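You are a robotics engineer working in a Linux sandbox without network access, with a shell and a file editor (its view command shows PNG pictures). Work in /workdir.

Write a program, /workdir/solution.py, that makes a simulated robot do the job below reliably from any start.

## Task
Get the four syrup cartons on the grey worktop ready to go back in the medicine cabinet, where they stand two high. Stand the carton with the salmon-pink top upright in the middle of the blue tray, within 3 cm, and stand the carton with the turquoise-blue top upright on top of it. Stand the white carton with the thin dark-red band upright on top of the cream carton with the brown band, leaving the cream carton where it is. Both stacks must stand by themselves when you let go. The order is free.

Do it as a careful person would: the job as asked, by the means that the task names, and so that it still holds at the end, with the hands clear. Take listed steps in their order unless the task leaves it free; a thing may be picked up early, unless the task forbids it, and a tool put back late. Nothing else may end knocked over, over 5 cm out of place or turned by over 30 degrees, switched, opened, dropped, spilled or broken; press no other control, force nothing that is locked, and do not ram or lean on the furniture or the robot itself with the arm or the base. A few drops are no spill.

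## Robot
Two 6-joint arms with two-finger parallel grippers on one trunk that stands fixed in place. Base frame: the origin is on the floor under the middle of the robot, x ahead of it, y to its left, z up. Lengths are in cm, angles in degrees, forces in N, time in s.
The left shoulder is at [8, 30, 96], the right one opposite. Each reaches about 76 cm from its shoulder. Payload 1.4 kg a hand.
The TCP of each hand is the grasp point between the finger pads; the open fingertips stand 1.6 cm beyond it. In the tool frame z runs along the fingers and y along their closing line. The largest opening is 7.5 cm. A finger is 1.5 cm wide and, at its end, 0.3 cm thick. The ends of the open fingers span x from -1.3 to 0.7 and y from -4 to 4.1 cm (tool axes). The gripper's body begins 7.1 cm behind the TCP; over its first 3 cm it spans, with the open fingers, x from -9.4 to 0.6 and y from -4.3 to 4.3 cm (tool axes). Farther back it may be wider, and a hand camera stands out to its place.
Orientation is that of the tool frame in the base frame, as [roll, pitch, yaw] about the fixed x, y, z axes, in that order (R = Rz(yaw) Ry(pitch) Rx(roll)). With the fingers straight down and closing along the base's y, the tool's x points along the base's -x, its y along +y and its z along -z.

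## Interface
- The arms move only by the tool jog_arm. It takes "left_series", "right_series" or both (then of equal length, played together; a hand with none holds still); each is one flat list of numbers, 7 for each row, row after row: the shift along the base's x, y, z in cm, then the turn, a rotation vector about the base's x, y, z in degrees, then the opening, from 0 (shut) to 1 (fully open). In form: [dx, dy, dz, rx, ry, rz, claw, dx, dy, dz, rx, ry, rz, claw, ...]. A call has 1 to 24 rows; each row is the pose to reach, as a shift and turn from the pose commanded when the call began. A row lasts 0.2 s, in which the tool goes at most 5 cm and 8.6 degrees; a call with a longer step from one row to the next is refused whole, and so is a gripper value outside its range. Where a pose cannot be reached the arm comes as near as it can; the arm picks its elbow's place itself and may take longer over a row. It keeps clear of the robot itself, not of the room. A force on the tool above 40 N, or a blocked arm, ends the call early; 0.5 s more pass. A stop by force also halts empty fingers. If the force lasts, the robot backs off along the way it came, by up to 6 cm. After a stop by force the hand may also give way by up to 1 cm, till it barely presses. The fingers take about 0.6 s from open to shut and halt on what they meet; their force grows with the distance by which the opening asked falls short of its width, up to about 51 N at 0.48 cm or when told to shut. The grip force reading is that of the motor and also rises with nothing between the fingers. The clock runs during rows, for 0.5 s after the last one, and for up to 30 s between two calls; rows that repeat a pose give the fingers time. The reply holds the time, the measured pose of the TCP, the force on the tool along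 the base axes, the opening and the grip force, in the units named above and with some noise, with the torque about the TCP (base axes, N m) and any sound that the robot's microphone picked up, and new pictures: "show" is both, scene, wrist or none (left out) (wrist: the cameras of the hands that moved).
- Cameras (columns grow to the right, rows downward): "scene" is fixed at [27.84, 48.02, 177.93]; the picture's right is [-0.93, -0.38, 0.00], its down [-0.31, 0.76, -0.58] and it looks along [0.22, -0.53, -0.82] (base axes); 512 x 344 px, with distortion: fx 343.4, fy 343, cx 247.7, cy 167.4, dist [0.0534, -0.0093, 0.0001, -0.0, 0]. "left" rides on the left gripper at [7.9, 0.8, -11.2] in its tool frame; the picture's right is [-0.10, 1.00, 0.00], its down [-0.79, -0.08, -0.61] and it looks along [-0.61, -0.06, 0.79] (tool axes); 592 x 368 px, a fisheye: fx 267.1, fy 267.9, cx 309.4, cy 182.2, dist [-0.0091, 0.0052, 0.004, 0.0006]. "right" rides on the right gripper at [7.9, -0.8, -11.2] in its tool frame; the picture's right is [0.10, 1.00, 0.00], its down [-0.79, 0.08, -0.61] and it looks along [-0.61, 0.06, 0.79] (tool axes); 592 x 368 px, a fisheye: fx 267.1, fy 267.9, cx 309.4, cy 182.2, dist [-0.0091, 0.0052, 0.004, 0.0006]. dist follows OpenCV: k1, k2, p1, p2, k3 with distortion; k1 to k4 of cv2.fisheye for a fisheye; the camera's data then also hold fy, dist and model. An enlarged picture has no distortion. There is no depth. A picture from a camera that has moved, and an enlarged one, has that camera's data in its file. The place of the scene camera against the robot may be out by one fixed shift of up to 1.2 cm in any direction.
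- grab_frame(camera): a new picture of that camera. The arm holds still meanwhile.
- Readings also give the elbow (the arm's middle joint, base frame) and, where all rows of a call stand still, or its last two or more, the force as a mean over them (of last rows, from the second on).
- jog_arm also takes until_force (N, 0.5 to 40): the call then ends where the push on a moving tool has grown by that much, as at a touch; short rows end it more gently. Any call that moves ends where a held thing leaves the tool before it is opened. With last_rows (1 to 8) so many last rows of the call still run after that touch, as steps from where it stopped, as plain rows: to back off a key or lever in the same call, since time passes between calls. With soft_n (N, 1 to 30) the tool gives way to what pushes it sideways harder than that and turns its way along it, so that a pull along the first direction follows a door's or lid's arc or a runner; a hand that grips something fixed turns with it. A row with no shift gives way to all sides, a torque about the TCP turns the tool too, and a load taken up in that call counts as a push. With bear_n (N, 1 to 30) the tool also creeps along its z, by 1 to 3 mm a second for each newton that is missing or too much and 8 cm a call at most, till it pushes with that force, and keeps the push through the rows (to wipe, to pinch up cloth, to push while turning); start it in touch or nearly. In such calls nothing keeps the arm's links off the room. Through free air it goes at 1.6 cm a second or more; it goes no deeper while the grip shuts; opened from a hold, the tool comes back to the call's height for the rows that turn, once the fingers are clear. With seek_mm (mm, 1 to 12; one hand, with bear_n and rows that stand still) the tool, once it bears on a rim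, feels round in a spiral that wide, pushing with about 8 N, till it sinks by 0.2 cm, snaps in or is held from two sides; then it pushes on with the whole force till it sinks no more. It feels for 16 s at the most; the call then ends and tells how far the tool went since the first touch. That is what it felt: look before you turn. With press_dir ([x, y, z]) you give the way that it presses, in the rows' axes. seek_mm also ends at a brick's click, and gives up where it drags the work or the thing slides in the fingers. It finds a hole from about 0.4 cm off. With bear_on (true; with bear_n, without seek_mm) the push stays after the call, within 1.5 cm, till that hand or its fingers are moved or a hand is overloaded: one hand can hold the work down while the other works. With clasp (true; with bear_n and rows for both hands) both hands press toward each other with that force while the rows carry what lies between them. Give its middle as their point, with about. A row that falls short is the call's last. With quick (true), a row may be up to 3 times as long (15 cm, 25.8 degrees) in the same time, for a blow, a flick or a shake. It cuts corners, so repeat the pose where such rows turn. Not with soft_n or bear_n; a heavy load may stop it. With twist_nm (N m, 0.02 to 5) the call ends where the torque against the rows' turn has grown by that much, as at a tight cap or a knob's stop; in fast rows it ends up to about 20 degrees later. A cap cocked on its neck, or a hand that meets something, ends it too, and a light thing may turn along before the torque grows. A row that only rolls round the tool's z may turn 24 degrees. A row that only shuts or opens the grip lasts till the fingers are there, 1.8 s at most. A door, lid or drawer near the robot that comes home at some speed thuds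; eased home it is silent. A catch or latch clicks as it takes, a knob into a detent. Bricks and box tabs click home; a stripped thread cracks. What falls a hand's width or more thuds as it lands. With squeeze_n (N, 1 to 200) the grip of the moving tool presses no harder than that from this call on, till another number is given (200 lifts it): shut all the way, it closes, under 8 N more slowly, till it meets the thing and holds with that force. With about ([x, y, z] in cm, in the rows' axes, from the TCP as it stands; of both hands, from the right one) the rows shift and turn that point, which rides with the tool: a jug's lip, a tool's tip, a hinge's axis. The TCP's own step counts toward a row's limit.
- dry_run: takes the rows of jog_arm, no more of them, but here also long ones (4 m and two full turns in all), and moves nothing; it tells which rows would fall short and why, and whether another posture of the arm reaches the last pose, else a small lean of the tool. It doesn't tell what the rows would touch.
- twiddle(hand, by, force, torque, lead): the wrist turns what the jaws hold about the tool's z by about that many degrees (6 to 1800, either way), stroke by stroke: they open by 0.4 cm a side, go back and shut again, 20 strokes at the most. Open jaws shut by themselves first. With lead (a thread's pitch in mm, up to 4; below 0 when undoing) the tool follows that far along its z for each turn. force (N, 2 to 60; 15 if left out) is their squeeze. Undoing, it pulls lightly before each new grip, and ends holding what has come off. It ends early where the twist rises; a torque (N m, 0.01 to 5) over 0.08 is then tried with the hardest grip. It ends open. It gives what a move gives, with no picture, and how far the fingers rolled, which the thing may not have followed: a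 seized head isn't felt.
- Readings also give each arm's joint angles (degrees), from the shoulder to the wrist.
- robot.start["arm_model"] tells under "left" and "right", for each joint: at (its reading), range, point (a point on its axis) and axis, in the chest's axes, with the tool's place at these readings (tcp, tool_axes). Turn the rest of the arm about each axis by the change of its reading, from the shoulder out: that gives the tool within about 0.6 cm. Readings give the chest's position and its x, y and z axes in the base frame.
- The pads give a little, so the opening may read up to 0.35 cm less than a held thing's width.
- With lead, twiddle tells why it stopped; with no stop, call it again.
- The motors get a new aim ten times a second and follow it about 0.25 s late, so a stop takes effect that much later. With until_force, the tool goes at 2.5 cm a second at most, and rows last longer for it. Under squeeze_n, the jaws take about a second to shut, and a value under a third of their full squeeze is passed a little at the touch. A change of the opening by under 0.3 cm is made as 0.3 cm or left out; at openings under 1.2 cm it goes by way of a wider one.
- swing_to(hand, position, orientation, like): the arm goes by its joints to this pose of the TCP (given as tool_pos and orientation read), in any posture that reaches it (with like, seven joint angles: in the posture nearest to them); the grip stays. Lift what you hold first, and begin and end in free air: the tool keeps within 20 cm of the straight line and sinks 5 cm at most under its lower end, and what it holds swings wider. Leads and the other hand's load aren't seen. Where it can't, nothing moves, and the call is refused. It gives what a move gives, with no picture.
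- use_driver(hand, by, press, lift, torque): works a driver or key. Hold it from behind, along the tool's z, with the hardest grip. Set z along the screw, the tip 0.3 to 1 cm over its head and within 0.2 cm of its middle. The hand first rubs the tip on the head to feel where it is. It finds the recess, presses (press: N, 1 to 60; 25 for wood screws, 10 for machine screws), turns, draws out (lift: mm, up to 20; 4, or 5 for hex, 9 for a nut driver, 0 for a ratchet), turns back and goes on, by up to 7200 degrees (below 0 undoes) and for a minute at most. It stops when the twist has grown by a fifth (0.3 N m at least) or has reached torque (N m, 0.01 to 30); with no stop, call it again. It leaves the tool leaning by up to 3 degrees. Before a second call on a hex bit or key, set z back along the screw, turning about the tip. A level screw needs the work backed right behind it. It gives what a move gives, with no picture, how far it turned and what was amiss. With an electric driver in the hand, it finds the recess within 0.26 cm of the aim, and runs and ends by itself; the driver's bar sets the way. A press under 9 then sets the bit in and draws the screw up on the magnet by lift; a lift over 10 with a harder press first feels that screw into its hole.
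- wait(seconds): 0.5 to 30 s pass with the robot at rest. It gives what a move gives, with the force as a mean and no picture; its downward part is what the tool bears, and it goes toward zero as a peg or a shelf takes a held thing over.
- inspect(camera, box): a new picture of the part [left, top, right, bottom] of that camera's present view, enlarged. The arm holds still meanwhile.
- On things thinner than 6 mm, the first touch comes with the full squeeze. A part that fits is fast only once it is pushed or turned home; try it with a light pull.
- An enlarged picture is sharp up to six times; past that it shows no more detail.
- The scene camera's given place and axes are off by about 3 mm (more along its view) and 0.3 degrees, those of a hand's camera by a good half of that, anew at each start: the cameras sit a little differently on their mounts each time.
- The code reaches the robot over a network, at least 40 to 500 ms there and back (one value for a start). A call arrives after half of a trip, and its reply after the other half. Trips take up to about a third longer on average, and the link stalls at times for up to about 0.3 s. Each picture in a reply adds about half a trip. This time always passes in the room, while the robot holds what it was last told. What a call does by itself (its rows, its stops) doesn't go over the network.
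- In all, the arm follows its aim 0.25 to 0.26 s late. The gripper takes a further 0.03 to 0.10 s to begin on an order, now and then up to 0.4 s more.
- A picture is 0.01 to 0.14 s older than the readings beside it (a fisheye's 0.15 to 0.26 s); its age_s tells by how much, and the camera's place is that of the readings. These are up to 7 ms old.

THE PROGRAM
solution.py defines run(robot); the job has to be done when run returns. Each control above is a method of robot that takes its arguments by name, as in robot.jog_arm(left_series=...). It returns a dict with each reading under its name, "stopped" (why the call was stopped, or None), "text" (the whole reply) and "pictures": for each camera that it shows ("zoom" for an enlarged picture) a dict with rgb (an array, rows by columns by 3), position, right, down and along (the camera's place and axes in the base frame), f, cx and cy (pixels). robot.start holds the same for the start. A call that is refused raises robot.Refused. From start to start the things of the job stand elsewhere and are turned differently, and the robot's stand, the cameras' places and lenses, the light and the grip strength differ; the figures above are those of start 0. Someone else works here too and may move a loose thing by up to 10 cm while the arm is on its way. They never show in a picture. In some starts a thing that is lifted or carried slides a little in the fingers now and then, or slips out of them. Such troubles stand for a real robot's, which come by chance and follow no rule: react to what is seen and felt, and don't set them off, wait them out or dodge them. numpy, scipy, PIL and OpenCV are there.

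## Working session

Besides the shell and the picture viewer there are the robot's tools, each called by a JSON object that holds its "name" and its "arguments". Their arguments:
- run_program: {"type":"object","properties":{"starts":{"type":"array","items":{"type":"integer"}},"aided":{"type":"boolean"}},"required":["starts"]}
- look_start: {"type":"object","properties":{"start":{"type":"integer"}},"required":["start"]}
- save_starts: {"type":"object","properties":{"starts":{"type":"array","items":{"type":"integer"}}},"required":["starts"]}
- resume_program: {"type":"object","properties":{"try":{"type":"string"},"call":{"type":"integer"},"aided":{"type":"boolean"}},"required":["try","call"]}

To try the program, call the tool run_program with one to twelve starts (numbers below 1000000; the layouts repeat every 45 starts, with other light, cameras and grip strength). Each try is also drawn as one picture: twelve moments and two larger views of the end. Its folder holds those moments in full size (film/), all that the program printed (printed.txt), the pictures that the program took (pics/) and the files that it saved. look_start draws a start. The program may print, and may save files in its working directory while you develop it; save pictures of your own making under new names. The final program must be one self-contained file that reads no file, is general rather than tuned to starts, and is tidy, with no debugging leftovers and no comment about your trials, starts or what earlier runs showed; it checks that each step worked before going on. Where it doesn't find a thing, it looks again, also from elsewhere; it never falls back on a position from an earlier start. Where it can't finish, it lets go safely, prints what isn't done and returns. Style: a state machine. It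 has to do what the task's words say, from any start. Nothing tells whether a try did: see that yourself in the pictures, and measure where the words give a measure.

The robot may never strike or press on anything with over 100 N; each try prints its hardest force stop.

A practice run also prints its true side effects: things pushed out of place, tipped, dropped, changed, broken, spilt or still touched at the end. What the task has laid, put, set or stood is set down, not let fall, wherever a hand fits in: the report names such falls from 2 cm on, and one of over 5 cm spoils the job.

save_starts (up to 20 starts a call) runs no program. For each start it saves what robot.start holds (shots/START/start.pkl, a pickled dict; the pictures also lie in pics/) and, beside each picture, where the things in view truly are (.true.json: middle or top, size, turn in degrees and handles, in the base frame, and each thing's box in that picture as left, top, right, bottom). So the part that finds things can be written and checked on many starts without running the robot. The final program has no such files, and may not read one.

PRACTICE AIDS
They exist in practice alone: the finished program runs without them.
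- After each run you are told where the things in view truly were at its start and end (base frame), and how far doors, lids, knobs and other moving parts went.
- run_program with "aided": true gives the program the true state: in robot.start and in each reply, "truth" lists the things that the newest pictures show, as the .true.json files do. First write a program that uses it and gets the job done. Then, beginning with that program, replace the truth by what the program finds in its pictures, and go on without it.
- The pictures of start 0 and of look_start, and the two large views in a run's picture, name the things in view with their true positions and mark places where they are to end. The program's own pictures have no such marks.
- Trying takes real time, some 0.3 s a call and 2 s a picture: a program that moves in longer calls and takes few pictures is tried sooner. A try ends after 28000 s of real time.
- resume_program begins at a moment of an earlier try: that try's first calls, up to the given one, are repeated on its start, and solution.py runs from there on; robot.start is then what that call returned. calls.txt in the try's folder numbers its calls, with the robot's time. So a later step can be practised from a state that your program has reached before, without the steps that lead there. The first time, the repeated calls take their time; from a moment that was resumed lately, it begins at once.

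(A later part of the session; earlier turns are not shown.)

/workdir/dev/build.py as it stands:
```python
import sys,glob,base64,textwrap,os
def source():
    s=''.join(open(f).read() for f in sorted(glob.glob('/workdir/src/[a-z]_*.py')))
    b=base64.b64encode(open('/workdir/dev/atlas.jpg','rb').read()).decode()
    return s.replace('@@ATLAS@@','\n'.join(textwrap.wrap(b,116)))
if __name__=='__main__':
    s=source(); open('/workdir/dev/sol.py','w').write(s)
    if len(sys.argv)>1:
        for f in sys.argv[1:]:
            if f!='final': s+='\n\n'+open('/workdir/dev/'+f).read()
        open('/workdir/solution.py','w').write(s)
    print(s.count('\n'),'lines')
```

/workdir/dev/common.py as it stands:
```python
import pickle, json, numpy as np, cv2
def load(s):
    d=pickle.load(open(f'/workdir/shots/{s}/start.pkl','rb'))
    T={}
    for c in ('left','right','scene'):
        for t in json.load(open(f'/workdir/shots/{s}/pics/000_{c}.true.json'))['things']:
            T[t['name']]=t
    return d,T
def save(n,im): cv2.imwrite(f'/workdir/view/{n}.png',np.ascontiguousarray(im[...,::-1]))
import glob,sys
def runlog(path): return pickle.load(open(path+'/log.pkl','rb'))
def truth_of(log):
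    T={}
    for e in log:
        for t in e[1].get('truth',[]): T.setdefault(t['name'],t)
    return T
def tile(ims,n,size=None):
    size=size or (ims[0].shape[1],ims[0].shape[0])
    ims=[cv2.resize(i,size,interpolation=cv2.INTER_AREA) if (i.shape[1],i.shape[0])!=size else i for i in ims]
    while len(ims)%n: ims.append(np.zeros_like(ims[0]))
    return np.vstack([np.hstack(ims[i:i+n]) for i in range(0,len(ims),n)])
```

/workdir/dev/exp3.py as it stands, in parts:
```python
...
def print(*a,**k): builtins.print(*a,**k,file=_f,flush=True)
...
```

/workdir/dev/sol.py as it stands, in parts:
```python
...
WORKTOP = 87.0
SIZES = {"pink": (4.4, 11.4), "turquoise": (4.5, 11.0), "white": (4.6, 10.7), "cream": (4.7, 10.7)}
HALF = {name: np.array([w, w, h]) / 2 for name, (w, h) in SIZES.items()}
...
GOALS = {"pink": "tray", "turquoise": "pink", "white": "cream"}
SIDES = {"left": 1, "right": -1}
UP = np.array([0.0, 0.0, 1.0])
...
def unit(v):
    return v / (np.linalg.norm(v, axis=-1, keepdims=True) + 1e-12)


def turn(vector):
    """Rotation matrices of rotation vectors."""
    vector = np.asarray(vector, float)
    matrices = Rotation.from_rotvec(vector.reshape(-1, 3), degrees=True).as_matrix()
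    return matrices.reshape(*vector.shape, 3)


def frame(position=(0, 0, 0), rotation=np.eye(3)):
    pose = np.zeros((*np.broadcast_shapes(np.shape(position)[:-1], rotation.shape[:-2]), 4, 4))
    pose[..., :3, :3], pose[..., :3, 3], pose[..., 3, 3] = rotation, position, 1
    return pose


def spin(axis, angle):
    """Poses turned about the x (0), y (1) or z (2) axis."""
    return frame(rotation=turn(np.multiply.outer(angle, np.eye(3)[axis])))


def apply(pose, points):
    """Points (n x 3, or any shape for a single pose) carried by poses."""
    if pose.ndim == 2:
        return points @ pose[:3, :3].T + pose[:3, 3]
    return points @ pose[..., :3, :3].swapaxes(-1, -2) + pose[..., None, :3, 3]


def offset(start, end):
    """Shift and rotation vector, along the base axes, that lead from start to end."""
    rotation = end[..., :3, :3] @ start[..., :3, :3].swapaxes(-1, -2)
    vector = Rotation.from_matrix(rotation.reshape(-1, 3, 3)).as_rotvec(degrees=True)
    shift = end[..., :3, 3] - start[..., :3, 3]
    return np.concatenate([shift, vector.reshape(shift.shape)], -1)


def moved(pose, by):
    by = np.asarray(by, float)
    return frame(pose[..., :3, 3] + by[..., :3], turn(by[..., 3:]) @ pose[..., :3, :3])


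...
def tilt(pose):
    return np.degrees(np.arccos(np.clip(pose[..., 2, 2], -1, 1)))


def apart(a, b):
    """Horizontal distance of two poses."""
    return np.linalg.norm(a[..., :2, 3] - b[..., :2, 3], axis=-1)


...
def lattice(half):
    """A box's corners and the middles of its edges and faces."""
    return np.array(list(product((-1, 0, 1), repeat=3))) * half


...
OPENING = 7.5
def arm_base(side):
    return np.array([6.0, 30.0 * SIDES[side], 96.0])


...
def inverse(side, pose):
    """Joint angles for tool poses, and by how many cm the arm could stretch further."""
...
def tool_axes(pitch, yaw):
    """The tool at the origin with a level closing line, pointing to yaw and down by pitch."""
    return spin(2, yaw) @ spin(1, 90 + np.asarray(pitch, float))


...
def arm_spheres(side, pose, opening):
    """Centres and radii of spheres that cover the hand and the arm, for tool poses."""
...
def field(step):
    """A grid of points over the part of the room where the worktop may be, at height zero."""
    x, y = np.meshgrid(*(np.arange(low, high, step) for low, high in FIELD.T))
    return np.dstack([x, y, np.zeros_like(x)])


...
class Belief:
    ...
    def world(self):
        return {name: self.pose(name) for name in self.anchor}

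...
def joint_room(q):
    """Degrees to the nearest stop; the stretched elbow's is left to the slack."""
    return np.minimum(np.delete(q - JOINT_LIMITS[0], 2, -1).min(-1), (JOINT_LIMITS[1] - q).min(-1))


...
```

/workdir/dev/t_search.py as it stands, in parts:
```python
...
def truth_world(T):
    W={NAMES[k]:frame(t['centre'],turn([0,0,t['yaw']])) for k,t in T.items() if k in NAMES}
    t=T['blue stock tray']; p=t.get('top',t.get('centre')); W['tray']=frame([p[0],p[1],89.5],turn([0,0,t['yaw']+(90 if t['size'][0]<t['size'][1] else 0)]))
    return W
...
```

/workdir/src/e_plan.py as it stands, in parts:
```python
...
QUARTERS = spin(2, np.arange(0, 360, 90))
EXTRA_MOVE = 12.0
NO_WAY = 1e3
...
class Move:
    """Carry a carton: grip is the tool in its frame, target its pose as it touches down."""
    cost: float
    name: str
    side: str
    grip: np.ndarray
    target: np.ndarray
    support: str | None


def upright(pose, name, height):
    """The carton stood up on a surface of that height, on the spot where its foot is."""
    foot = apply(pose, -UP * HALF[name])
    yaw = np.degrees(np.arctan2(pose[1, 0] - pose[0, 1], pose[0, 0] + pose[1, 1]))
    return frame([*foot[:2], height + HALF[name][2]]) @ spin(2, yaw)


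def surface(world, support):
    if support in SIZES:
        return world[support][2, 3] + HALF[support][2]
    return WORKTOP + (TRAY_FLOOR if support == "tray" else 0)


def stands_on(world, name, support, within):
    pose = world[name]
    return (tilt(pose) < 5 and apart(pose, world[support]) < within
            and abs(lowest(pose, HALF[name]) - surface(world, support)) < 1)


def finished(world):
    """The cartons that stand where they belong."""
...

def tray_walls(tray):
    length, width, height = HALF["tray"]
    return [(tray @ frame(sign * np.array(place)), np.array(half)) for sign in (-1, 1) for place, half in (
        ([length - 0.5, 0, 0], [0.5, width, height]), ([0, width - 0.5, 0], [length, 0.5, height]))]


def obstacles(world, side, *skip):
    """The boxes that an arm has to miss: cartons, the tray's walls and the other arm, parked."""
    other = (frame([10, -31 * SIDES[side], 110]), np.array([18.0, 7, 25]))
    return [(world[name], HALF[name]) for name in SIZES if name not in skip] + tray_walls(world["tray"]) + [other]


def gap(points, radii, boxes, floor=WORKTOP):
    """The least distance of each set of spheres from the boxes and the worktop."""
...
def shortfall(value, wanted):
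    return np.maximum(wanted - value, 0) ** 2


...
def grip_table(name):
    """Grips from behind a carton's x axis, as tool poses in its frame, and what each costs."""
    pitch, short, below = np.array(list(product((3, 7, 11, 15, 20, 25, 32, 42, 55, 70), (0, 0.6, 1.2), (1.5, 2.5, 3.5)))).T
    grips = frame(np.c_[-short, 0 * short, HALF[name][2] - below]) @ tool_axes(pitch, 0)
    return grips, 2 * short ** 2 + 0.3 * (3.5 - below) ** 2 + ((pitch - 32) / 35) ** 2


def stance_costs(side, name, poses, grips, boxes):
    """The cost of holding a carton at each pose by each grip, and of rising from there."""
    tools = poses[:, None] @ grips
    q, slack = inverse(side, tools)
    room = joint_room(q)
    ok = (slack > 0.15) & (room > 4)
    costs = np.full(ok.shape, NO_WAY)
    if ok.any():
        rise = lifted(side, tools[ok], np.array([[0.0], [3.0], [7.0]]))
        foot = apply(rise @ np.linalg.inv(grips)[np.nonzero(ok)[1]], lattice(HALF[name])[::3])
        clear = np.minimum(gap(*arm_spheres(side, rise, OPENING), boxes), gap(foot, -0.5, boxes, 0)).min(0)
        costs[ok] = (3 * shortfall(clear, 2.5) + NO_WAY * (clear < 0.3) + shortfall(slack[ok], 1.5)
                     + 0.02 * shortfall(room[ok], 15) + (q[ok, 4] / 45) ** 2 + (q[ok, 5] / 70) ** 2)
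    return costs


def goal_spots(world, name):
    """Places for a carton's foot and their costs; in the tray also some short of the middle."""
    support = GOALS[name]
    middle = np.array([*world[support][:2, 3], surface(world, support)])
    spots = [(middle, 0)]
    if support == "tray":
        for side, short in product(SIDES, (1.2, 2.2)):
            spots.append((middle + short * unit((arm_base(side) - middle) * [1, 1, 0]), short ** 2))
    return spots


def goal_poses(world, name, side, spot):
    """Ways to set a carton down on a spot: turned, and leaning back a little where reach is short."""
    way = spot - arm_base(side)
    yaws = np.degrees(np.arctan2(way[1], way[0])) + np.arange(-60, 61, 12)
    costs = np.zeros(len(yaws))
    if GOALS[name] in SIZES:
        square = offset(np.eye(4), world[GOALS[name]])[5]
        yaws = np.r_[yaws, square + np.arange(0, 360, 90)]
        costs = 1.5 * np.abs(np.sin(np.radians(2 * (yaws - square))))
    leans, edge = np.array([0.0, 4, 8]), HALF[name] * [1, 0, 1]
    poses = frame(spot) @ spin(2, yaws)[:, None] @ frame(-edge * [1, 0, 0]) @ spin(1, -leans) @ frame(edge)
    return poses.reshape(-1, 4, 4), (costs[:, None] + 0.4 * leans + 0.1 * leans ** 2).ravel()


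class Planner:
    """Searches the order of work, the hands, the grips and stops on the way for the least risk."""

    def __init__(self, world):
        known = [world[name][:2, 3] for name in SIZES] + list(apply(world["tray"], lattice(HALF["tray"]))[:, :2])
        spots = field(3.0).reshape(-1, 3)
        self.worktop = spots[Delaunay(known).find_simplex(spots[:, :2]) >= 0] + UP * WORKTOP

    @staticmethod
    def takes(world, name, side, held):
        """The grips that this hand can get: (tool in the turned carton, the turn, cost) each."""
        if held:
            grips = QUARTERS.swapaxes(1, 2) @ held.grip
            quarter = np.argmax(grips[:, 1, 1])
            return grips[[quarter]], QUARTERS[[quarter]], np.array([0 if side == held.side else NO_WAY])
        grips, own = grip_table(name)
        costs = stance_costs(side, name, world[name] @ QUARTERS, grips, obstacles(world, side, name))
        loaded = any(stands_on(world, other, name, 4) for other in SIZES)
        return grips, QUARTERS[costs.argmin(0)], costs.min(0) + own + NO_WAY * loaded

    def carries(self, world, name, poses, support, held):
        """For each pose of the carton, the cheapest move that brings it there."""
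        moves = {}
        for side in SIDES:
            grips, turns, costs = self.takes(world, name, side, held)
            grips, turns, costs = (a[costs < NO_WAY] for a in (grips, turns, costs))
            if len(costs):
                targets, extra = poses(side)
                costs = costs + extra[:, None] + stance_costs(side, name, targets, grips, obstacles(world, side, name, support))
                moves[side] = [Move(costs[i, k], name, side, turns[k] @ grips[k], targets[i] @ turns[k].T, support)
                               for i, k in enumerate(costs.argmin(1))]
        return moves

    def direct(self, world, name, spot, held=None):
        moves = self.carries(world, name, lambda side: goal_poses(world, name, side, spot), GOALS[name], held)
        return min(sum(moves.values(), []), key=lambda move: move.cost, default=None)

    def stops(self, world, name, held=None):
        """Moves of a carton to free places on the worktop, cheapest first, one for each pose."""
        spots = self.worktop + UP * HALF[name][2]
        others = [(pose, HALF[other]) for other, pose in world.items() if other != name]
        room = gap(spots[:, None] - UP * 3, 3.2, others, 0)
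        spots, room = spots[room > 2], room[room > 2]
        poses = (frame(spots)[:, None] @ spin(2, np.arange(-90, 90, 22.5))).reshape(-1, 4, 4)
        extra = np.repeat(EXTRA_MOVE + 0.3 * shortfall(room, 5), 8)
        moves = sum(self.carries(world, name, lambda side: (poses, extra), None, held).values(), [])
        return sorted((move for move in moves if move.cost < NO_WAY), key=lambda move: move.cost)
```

View /workdir/view/a.png

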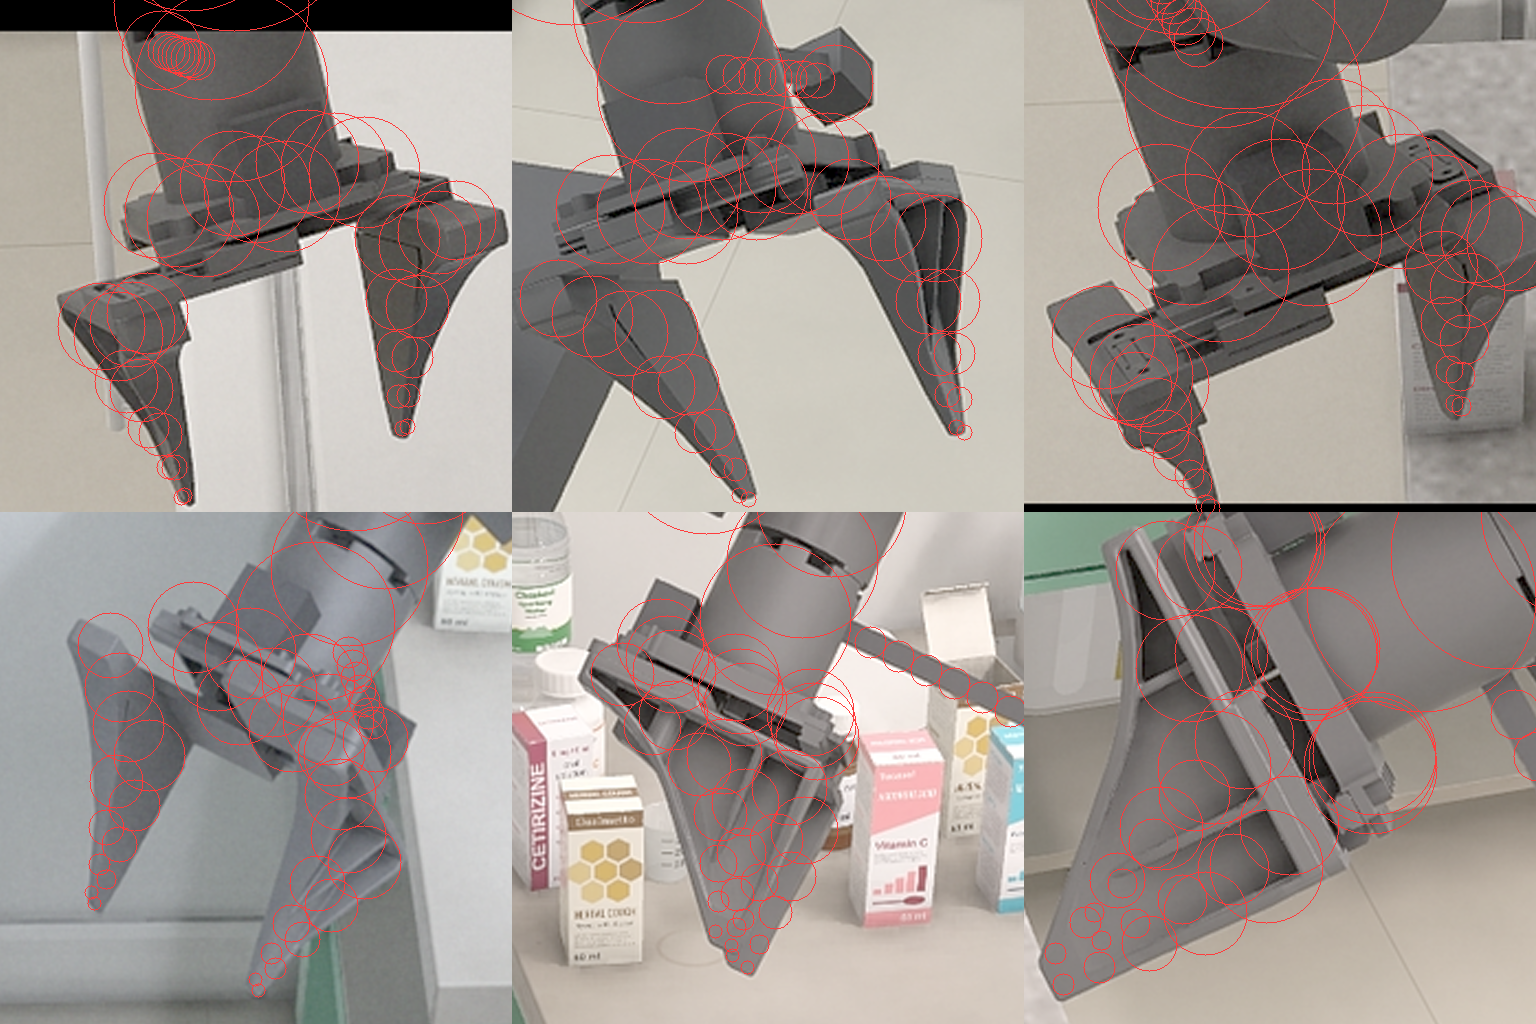

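```bash
cd /workdir && python - <<'EOF'
p='/workdir/src/e_plan.py'; s=open(p).read()
s=s.replace("gap(*arm_spheres(side, rise, OPENING), boxes)","gap(*arm_spheres(side, rise, 2 * HALF[name][0] + 1.6), boxes)")
a=s.index('def goal_spots'); b=s.index('def goal_poses')
s=s[:a]+'''def goal_spots(world, name):
    """Places for a carton's foot and their costs; in the tray also some short of the middle."""
    support = GOALS[name]
    middle = np.array([*world[support][:2, 3], surface(world, support)])
    spots = [(middle, 0)]
    if support == "tray":
        way = unit((arm_base(nearest_side(middle)) - middle) * [1, 1, 0])
        spots += [(middle + short * turn(UP * angle) @ way, short ** 2)
                  for short, angle in ((1.2, 0), (2.3, 0), (2.3, -30), (2.3, 30))]
    return spots


'''+s[b:]
s=s.replace('''def tray_walls''','''def nearest_side(point):
    return "left" if point[1] > 0 else "right"


def tray_walls''')
s=s.replace('''    support: str | None

''','''    support: str | None

    def outcome(self, world):
        return {**world, self.name: upright(self.target, self.name, surface(world, self.support))}

''')
a=s.index('class Planner')
s=s[:a]+'''def takes(world, name, side, held):
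    """The grips that a hand can get: the tool's poses in the turned carton, those turns, the costs."""
    if held:
        grips = QUARTERS.swapaxes(1, 2) @ held.grip
        best = np.argmax(grips[:, 1, 1], keepdims=True)
        return grips[best], QUARTERS[best], np.array([0 if side == held.side else NO_WAY])
    grips, own = grip_table(name)
    costs = stance_costs(side, name, world[name] @ QUARTERS, grips, obstacles(world, side, name))
    loaded = any(stands_on(world, other, name, 4) for other in SIZES)
    return grips, QUARTERS[costs.argmin(0)], costs.min(0) + own + NO_WAY * loaded


def moves_to(world, name, side, taken, targets, extra, support, most=100):
    """For each target pose that the hand can serve, the move with the cheapest grip."""
    best = [i for i in np.argsort(taken[2])[:most] if taken[2][i] < NO_WAY]
    if not best:
        return []
    grips, turns, costs = (column[best] for column in taken)
    costs = costs + extra[:, None] + stance_costs(side, name, targets, grips, obstacles(world, side, name, support))
    return [Move(costs[i, k], name, side, turns[k] @ grips[k], targets[i] @ turns[k].T, support)
            for i, k in enumerate(costs.argmin(1)) if costs[i, k] < NO_WAY]


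def cheapest(moves):
    return sorted(moves, key=lambda move: move.cost)


def goal_moves(world, name, held):
    """The best move onto each spot that would do as the carton's goal."""
    taken, found = {side: takes(world, name, side, held) for side in SIDES}, []
    for spot, cost in goal_spots(world, name):
        moves = []
        for side in SIDES:
            targets, extra = goal_poses(world, name, side, spot)
            moves += moves_to(world, name, side, taken[side], targets, extra + cost, GOALS[name])
        found += cheapest(moves)[:1]
    return found


def stop_moves(world, name, held, worktop):
    """Moves to a few free places on the worktop, from which the carton can be taken to its goal."""
    room = gap(worktop[:, None] + UP * 2, 3.2, [(world[other], HALF[other]) for other in HALF if other != name], 0)
    spots, room = worktop[room > 1] + UP * HALF[name][2], room[room > 1]
    poses = (frame(spots)[:, None] @ spin(2, np.arange(-90, 91, 22.5))).reshape(-1, 4, 4)
    onward = nearest_side(world["cream" if name == "white" else "tray"][:3, 3])
    low_grip = frame([-0.6, 0, HALF[name][2] - 1.5]) @ tool_axes([11], 0)
    again = stance_costs(onward, name, (poses[:, None] @ QUARTERS).reshape(-1, 4, 4), low_grip,
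                         obstacles(world, onward, name)).reshape(-1, 4).min(1)
    extra = EXTRA_MOVE + 0.2 * np.repeat(shortfall(room, 5), 9) + np.minimum(again, 20)
    moves, found = cheapest(move for side in SIDES for move in moves_to(
        world, name, side, takes(world, name, side, held), poses, extra, None, 12)), []
    while moves and len(found) < 3:
        found.append(moves[0])
        moves = [move for move in moves if apart(move.target, found[-1].target) > 8]
    return found


def search(world, worktop, stops, bound, held=None):
    """The cheapest list of moves, below the bound, that ends the job with that many stops at most."""
    done, best, moves = finished(world) - {held and held.name}, None, []
    if len(done) == len(GOALS):
        return []
    for name in [held.name] if held else [name for name in GOALS if name not in done]:
        if GOALS[name] in done or GOALS[name] not in GOALS:
            moves += goal_moves(world, name, held)
        if stops and bound > EXTRA_MOVE:
            moves += stop_moves(world, name, held, worktop)
    for move in cheapest(moves):
        if move.cost < bound:
            rest = search(move.outcome(world), worktop, stops if move.support else stops - 1, bound - move.cost)
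            if rest is not None:
                best = [move, *rest]
                bound = sum(step.cost for step in best) - 1
    return best


def plan(world, worktop, held=None):
    """The moves that end the job. Stops on the way are tried where the direct way is bad."""
    best, bound = None, NO_WAY
    for stops in range(3):
        best = search(world, worktop, stops, bound, held) or best
        bound = sum(move.cost for move in best) if best else NO_WAY
        if bound < 45 * (stops + 1):
            break
    return best


def known_worktop(world):
    """Places that are sure to be worktop, as they lie between the things that stand on it."""
    known = [world[name][:2, 3] for name in SIZES] + list(apply(world["tray"], lattice(HALF["tray"]))[:, :2])
    spots = field(3.0).reshape(-1, 3)
    return spots[Delaunay(known).find_simplex(spots[:, :2]) >= 0] + UP * WORKTOP
'''
open(p,'w').write(s)
EOF
cd dev && python build.py && cat > t_plan.py <<'EOF'
from t_search import *
def show(m,W):
    t=m.target@m.grip; return f"{m.name[:2]} {m.side[0]} c{m.cost:.0f} p{np.degrees(np.arcsin(-m.grip[2,2])):.0f} s{np.hypot(*m.grip[:2,3]):.1f} b{HALF[m.name][2]-m.grip[2,3]:.1f} l{tilt(m.target):.0f}"+(f" o{apart(upright(m.target,m.name,0),W['tray']):.1f}" if m.support=='tray' else '')+('' if m.support else f' STOP{m.target[:2,3].round()}')
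if __name__=='__main__':
  for s in eval(sys.argv[1]):
    W=truth_world(load(s)[1]); t0=time.time()
    ms=plan(W,known_worktop(W)) or []
    print(s,f'{sum(m.cost for m in ms):.0f}',' | '.join(show(m,W) for m in ms),f'{time.time()-t0:.1f}s',flush=True)
EOF
timeout 550 python t_plan.py "(11,33,35,0,8)" > /tmp/a.txt & timeout 550 python t_plan.py "(41,44,12,28,15,43)" > /tmp/b.txt; wait; cat /tmp/a.txt /tmp/b.txt
```

```text
938 lines
11 31 pi l c8 p11 s0.0 b1.5 l0 o2.3 | wh l c1 p42 s0.0 b3.5 l0 | tu r c14 p55 s0.0 b3.5 l0 STOP[ 54. -25.] | tu l c8 p11 s0.6 b1.5 l4 25.8s
33 37 pi r c16 p55 s0.0 b1.5 l0 STOP[ 51. -10.] | wh l c0 p32 s0.0 b3.5 l0 | pi r c9 p11 s0.6 b1.5 l0 o2.3 | tu r c13 p11 s0.6 b1.5 l8 4.9s
35 0  12.0s
0 35 wh l c0 p32 s0.0 b3.5 l0 | pi r c19 p15 s1.2 b2.5 l4 o2.3 | tu r c16 p11 s0.6 b1.5 l8 0.8s
8 18 pi r c17 p32 s1.2 b1.5 l0 o0.0 | tu r c1 p25 s0.0 b3.5 l0 | wh r c1 p32 s0.0 b3.5 l0 0.8s
41 40 pi r c13 p55 s0.0 b2.5 l0 STOP[ 54. -16.] | pi r c13 p11 s0.6 b1.5 l4 o2.3 | wh l c1 p42 s0.0 b3.5 l0 | tu r c13 p11 s1.2 b1.5 l4 14.9s
44 36 wh l c0 p32 s0.0 b3.5 l0 | tu r c22 p32 s0.0 b3.5 l0 STOP[57.  8.] | pi r c9 p25 s0.6 b1.5 l0 o2.3 | tu r c4 p11 s0.0 b1.5 l0 5.0s
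12 44 pi r c19 p42 s0.0 b1.5 l0 STOP[ 63. -10.] | pi l c9 p11 s0.0 b1.5 l0 o2.3 | wh l c1 p55 s0.0 b3.5 l0 | tu l c15 p11 s0.6 b1.5 l8 7.7s
28 35 pi r c14 p55 s0.0 b1.5 l0 STOP[48.  8.] | wh r c0 p32 s0.0 b3.5 l0 | pi r c7 p15 s0.6 b2.5 l0 o2.3 | tu r c13 p11 s0.6 b1.5 l4 8.6s
15 34 wh l c1 p42 s0.0 b3.5 l0 | pi r c18 p20 s1.2 b3.5 l4 o2.3 | tu r c14 p11 s0.6 b1.5 l8 1.2s
43 27 pi r c16 p20 s0.6 b1.5 l4 o2.3 | wh r c0 p32 s0.0 b3.5 l0 | tu r c11 p11 s1.2 b1.5 l4 1.4s
```

```bash
cd /workdir/dev && cat > t35.py <<'EOF'
from plot import *
W=truth_world(load(35)[1]); print({n:(T[:2,3],round(offset(np.eye(4),T)[5])) for n,T in W.items()})
W2={**W,'turquoise':moved(W['turquoise'],[5,50,0,0,0,0])}
for w in (W,W2):
  for side in SIDES:
    g,own=grip_table('pink'); tools=(w['pink']@QUARTERS)[:,None]@g; q,sl=inverse(side,tools); c=gap(*arm_spheres(side,tools,6),obstacles(w,side,'pink'))
    for k in range(4):
        ok=(sl[k]>.1)&(joint_room(q[k])>0)
        if ok.any(): i=np.argmax(np.where(ok,c[k],-9)); print(side,k,ok.sum(),round(c[k,i],2),q[k,i],i//9,i%9)
print([show(m,W) for m in stop_moves(W,'turquoise',None,known_worktop(W))])
print([show(m,W) for m in stop_moves(W2,'pink',None,known_worktop(W))])
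EOF
python t35.py
```

```text
{'pink': (array([ 55.6, -18.1]), 92), 'turquoise': (array([ 53.3, -31.3]), 42), 'white': (array([55.2, 17.9]), -73), 'cream': (array([ 56.2, -11.2]), -160), 'tray': (array([ 77.6, -10.9]), 86)}
left 2 32 -0.37 [-33.11  70.64  24.4   19.94 -52.2   20.21] 3 6
left 3 26 0.15 [-55.93  68.96  31.48   9.66  56.29 -16.94] 2 6
right 3 90 0.15 [ 18.97  13.02 129.69 -41.22 -16.65   3.33] 2 6
left 2 32 -0.37 [-33.11  70.64  24.4   19.94 -52.2   20.21] 3 6
left 3 26 0.15 [-55.93  68.96  31.48   9.66  56.29 -16.94] 2 6
right 3 90 0.15 [ 18.97  13.02 129.69 -41.22 -16.65   3.33] 2 6
['tu r c14 p42 s0.0 b3.5 l0 STOP[ 54. -31.]', 'tu r c14 p42 s0.0 b3.5 l0 STOP[60.  2.]', 'tu r c15 p25 s0.0 b3.5 l0 STOP[63. 11.]']
[]
```

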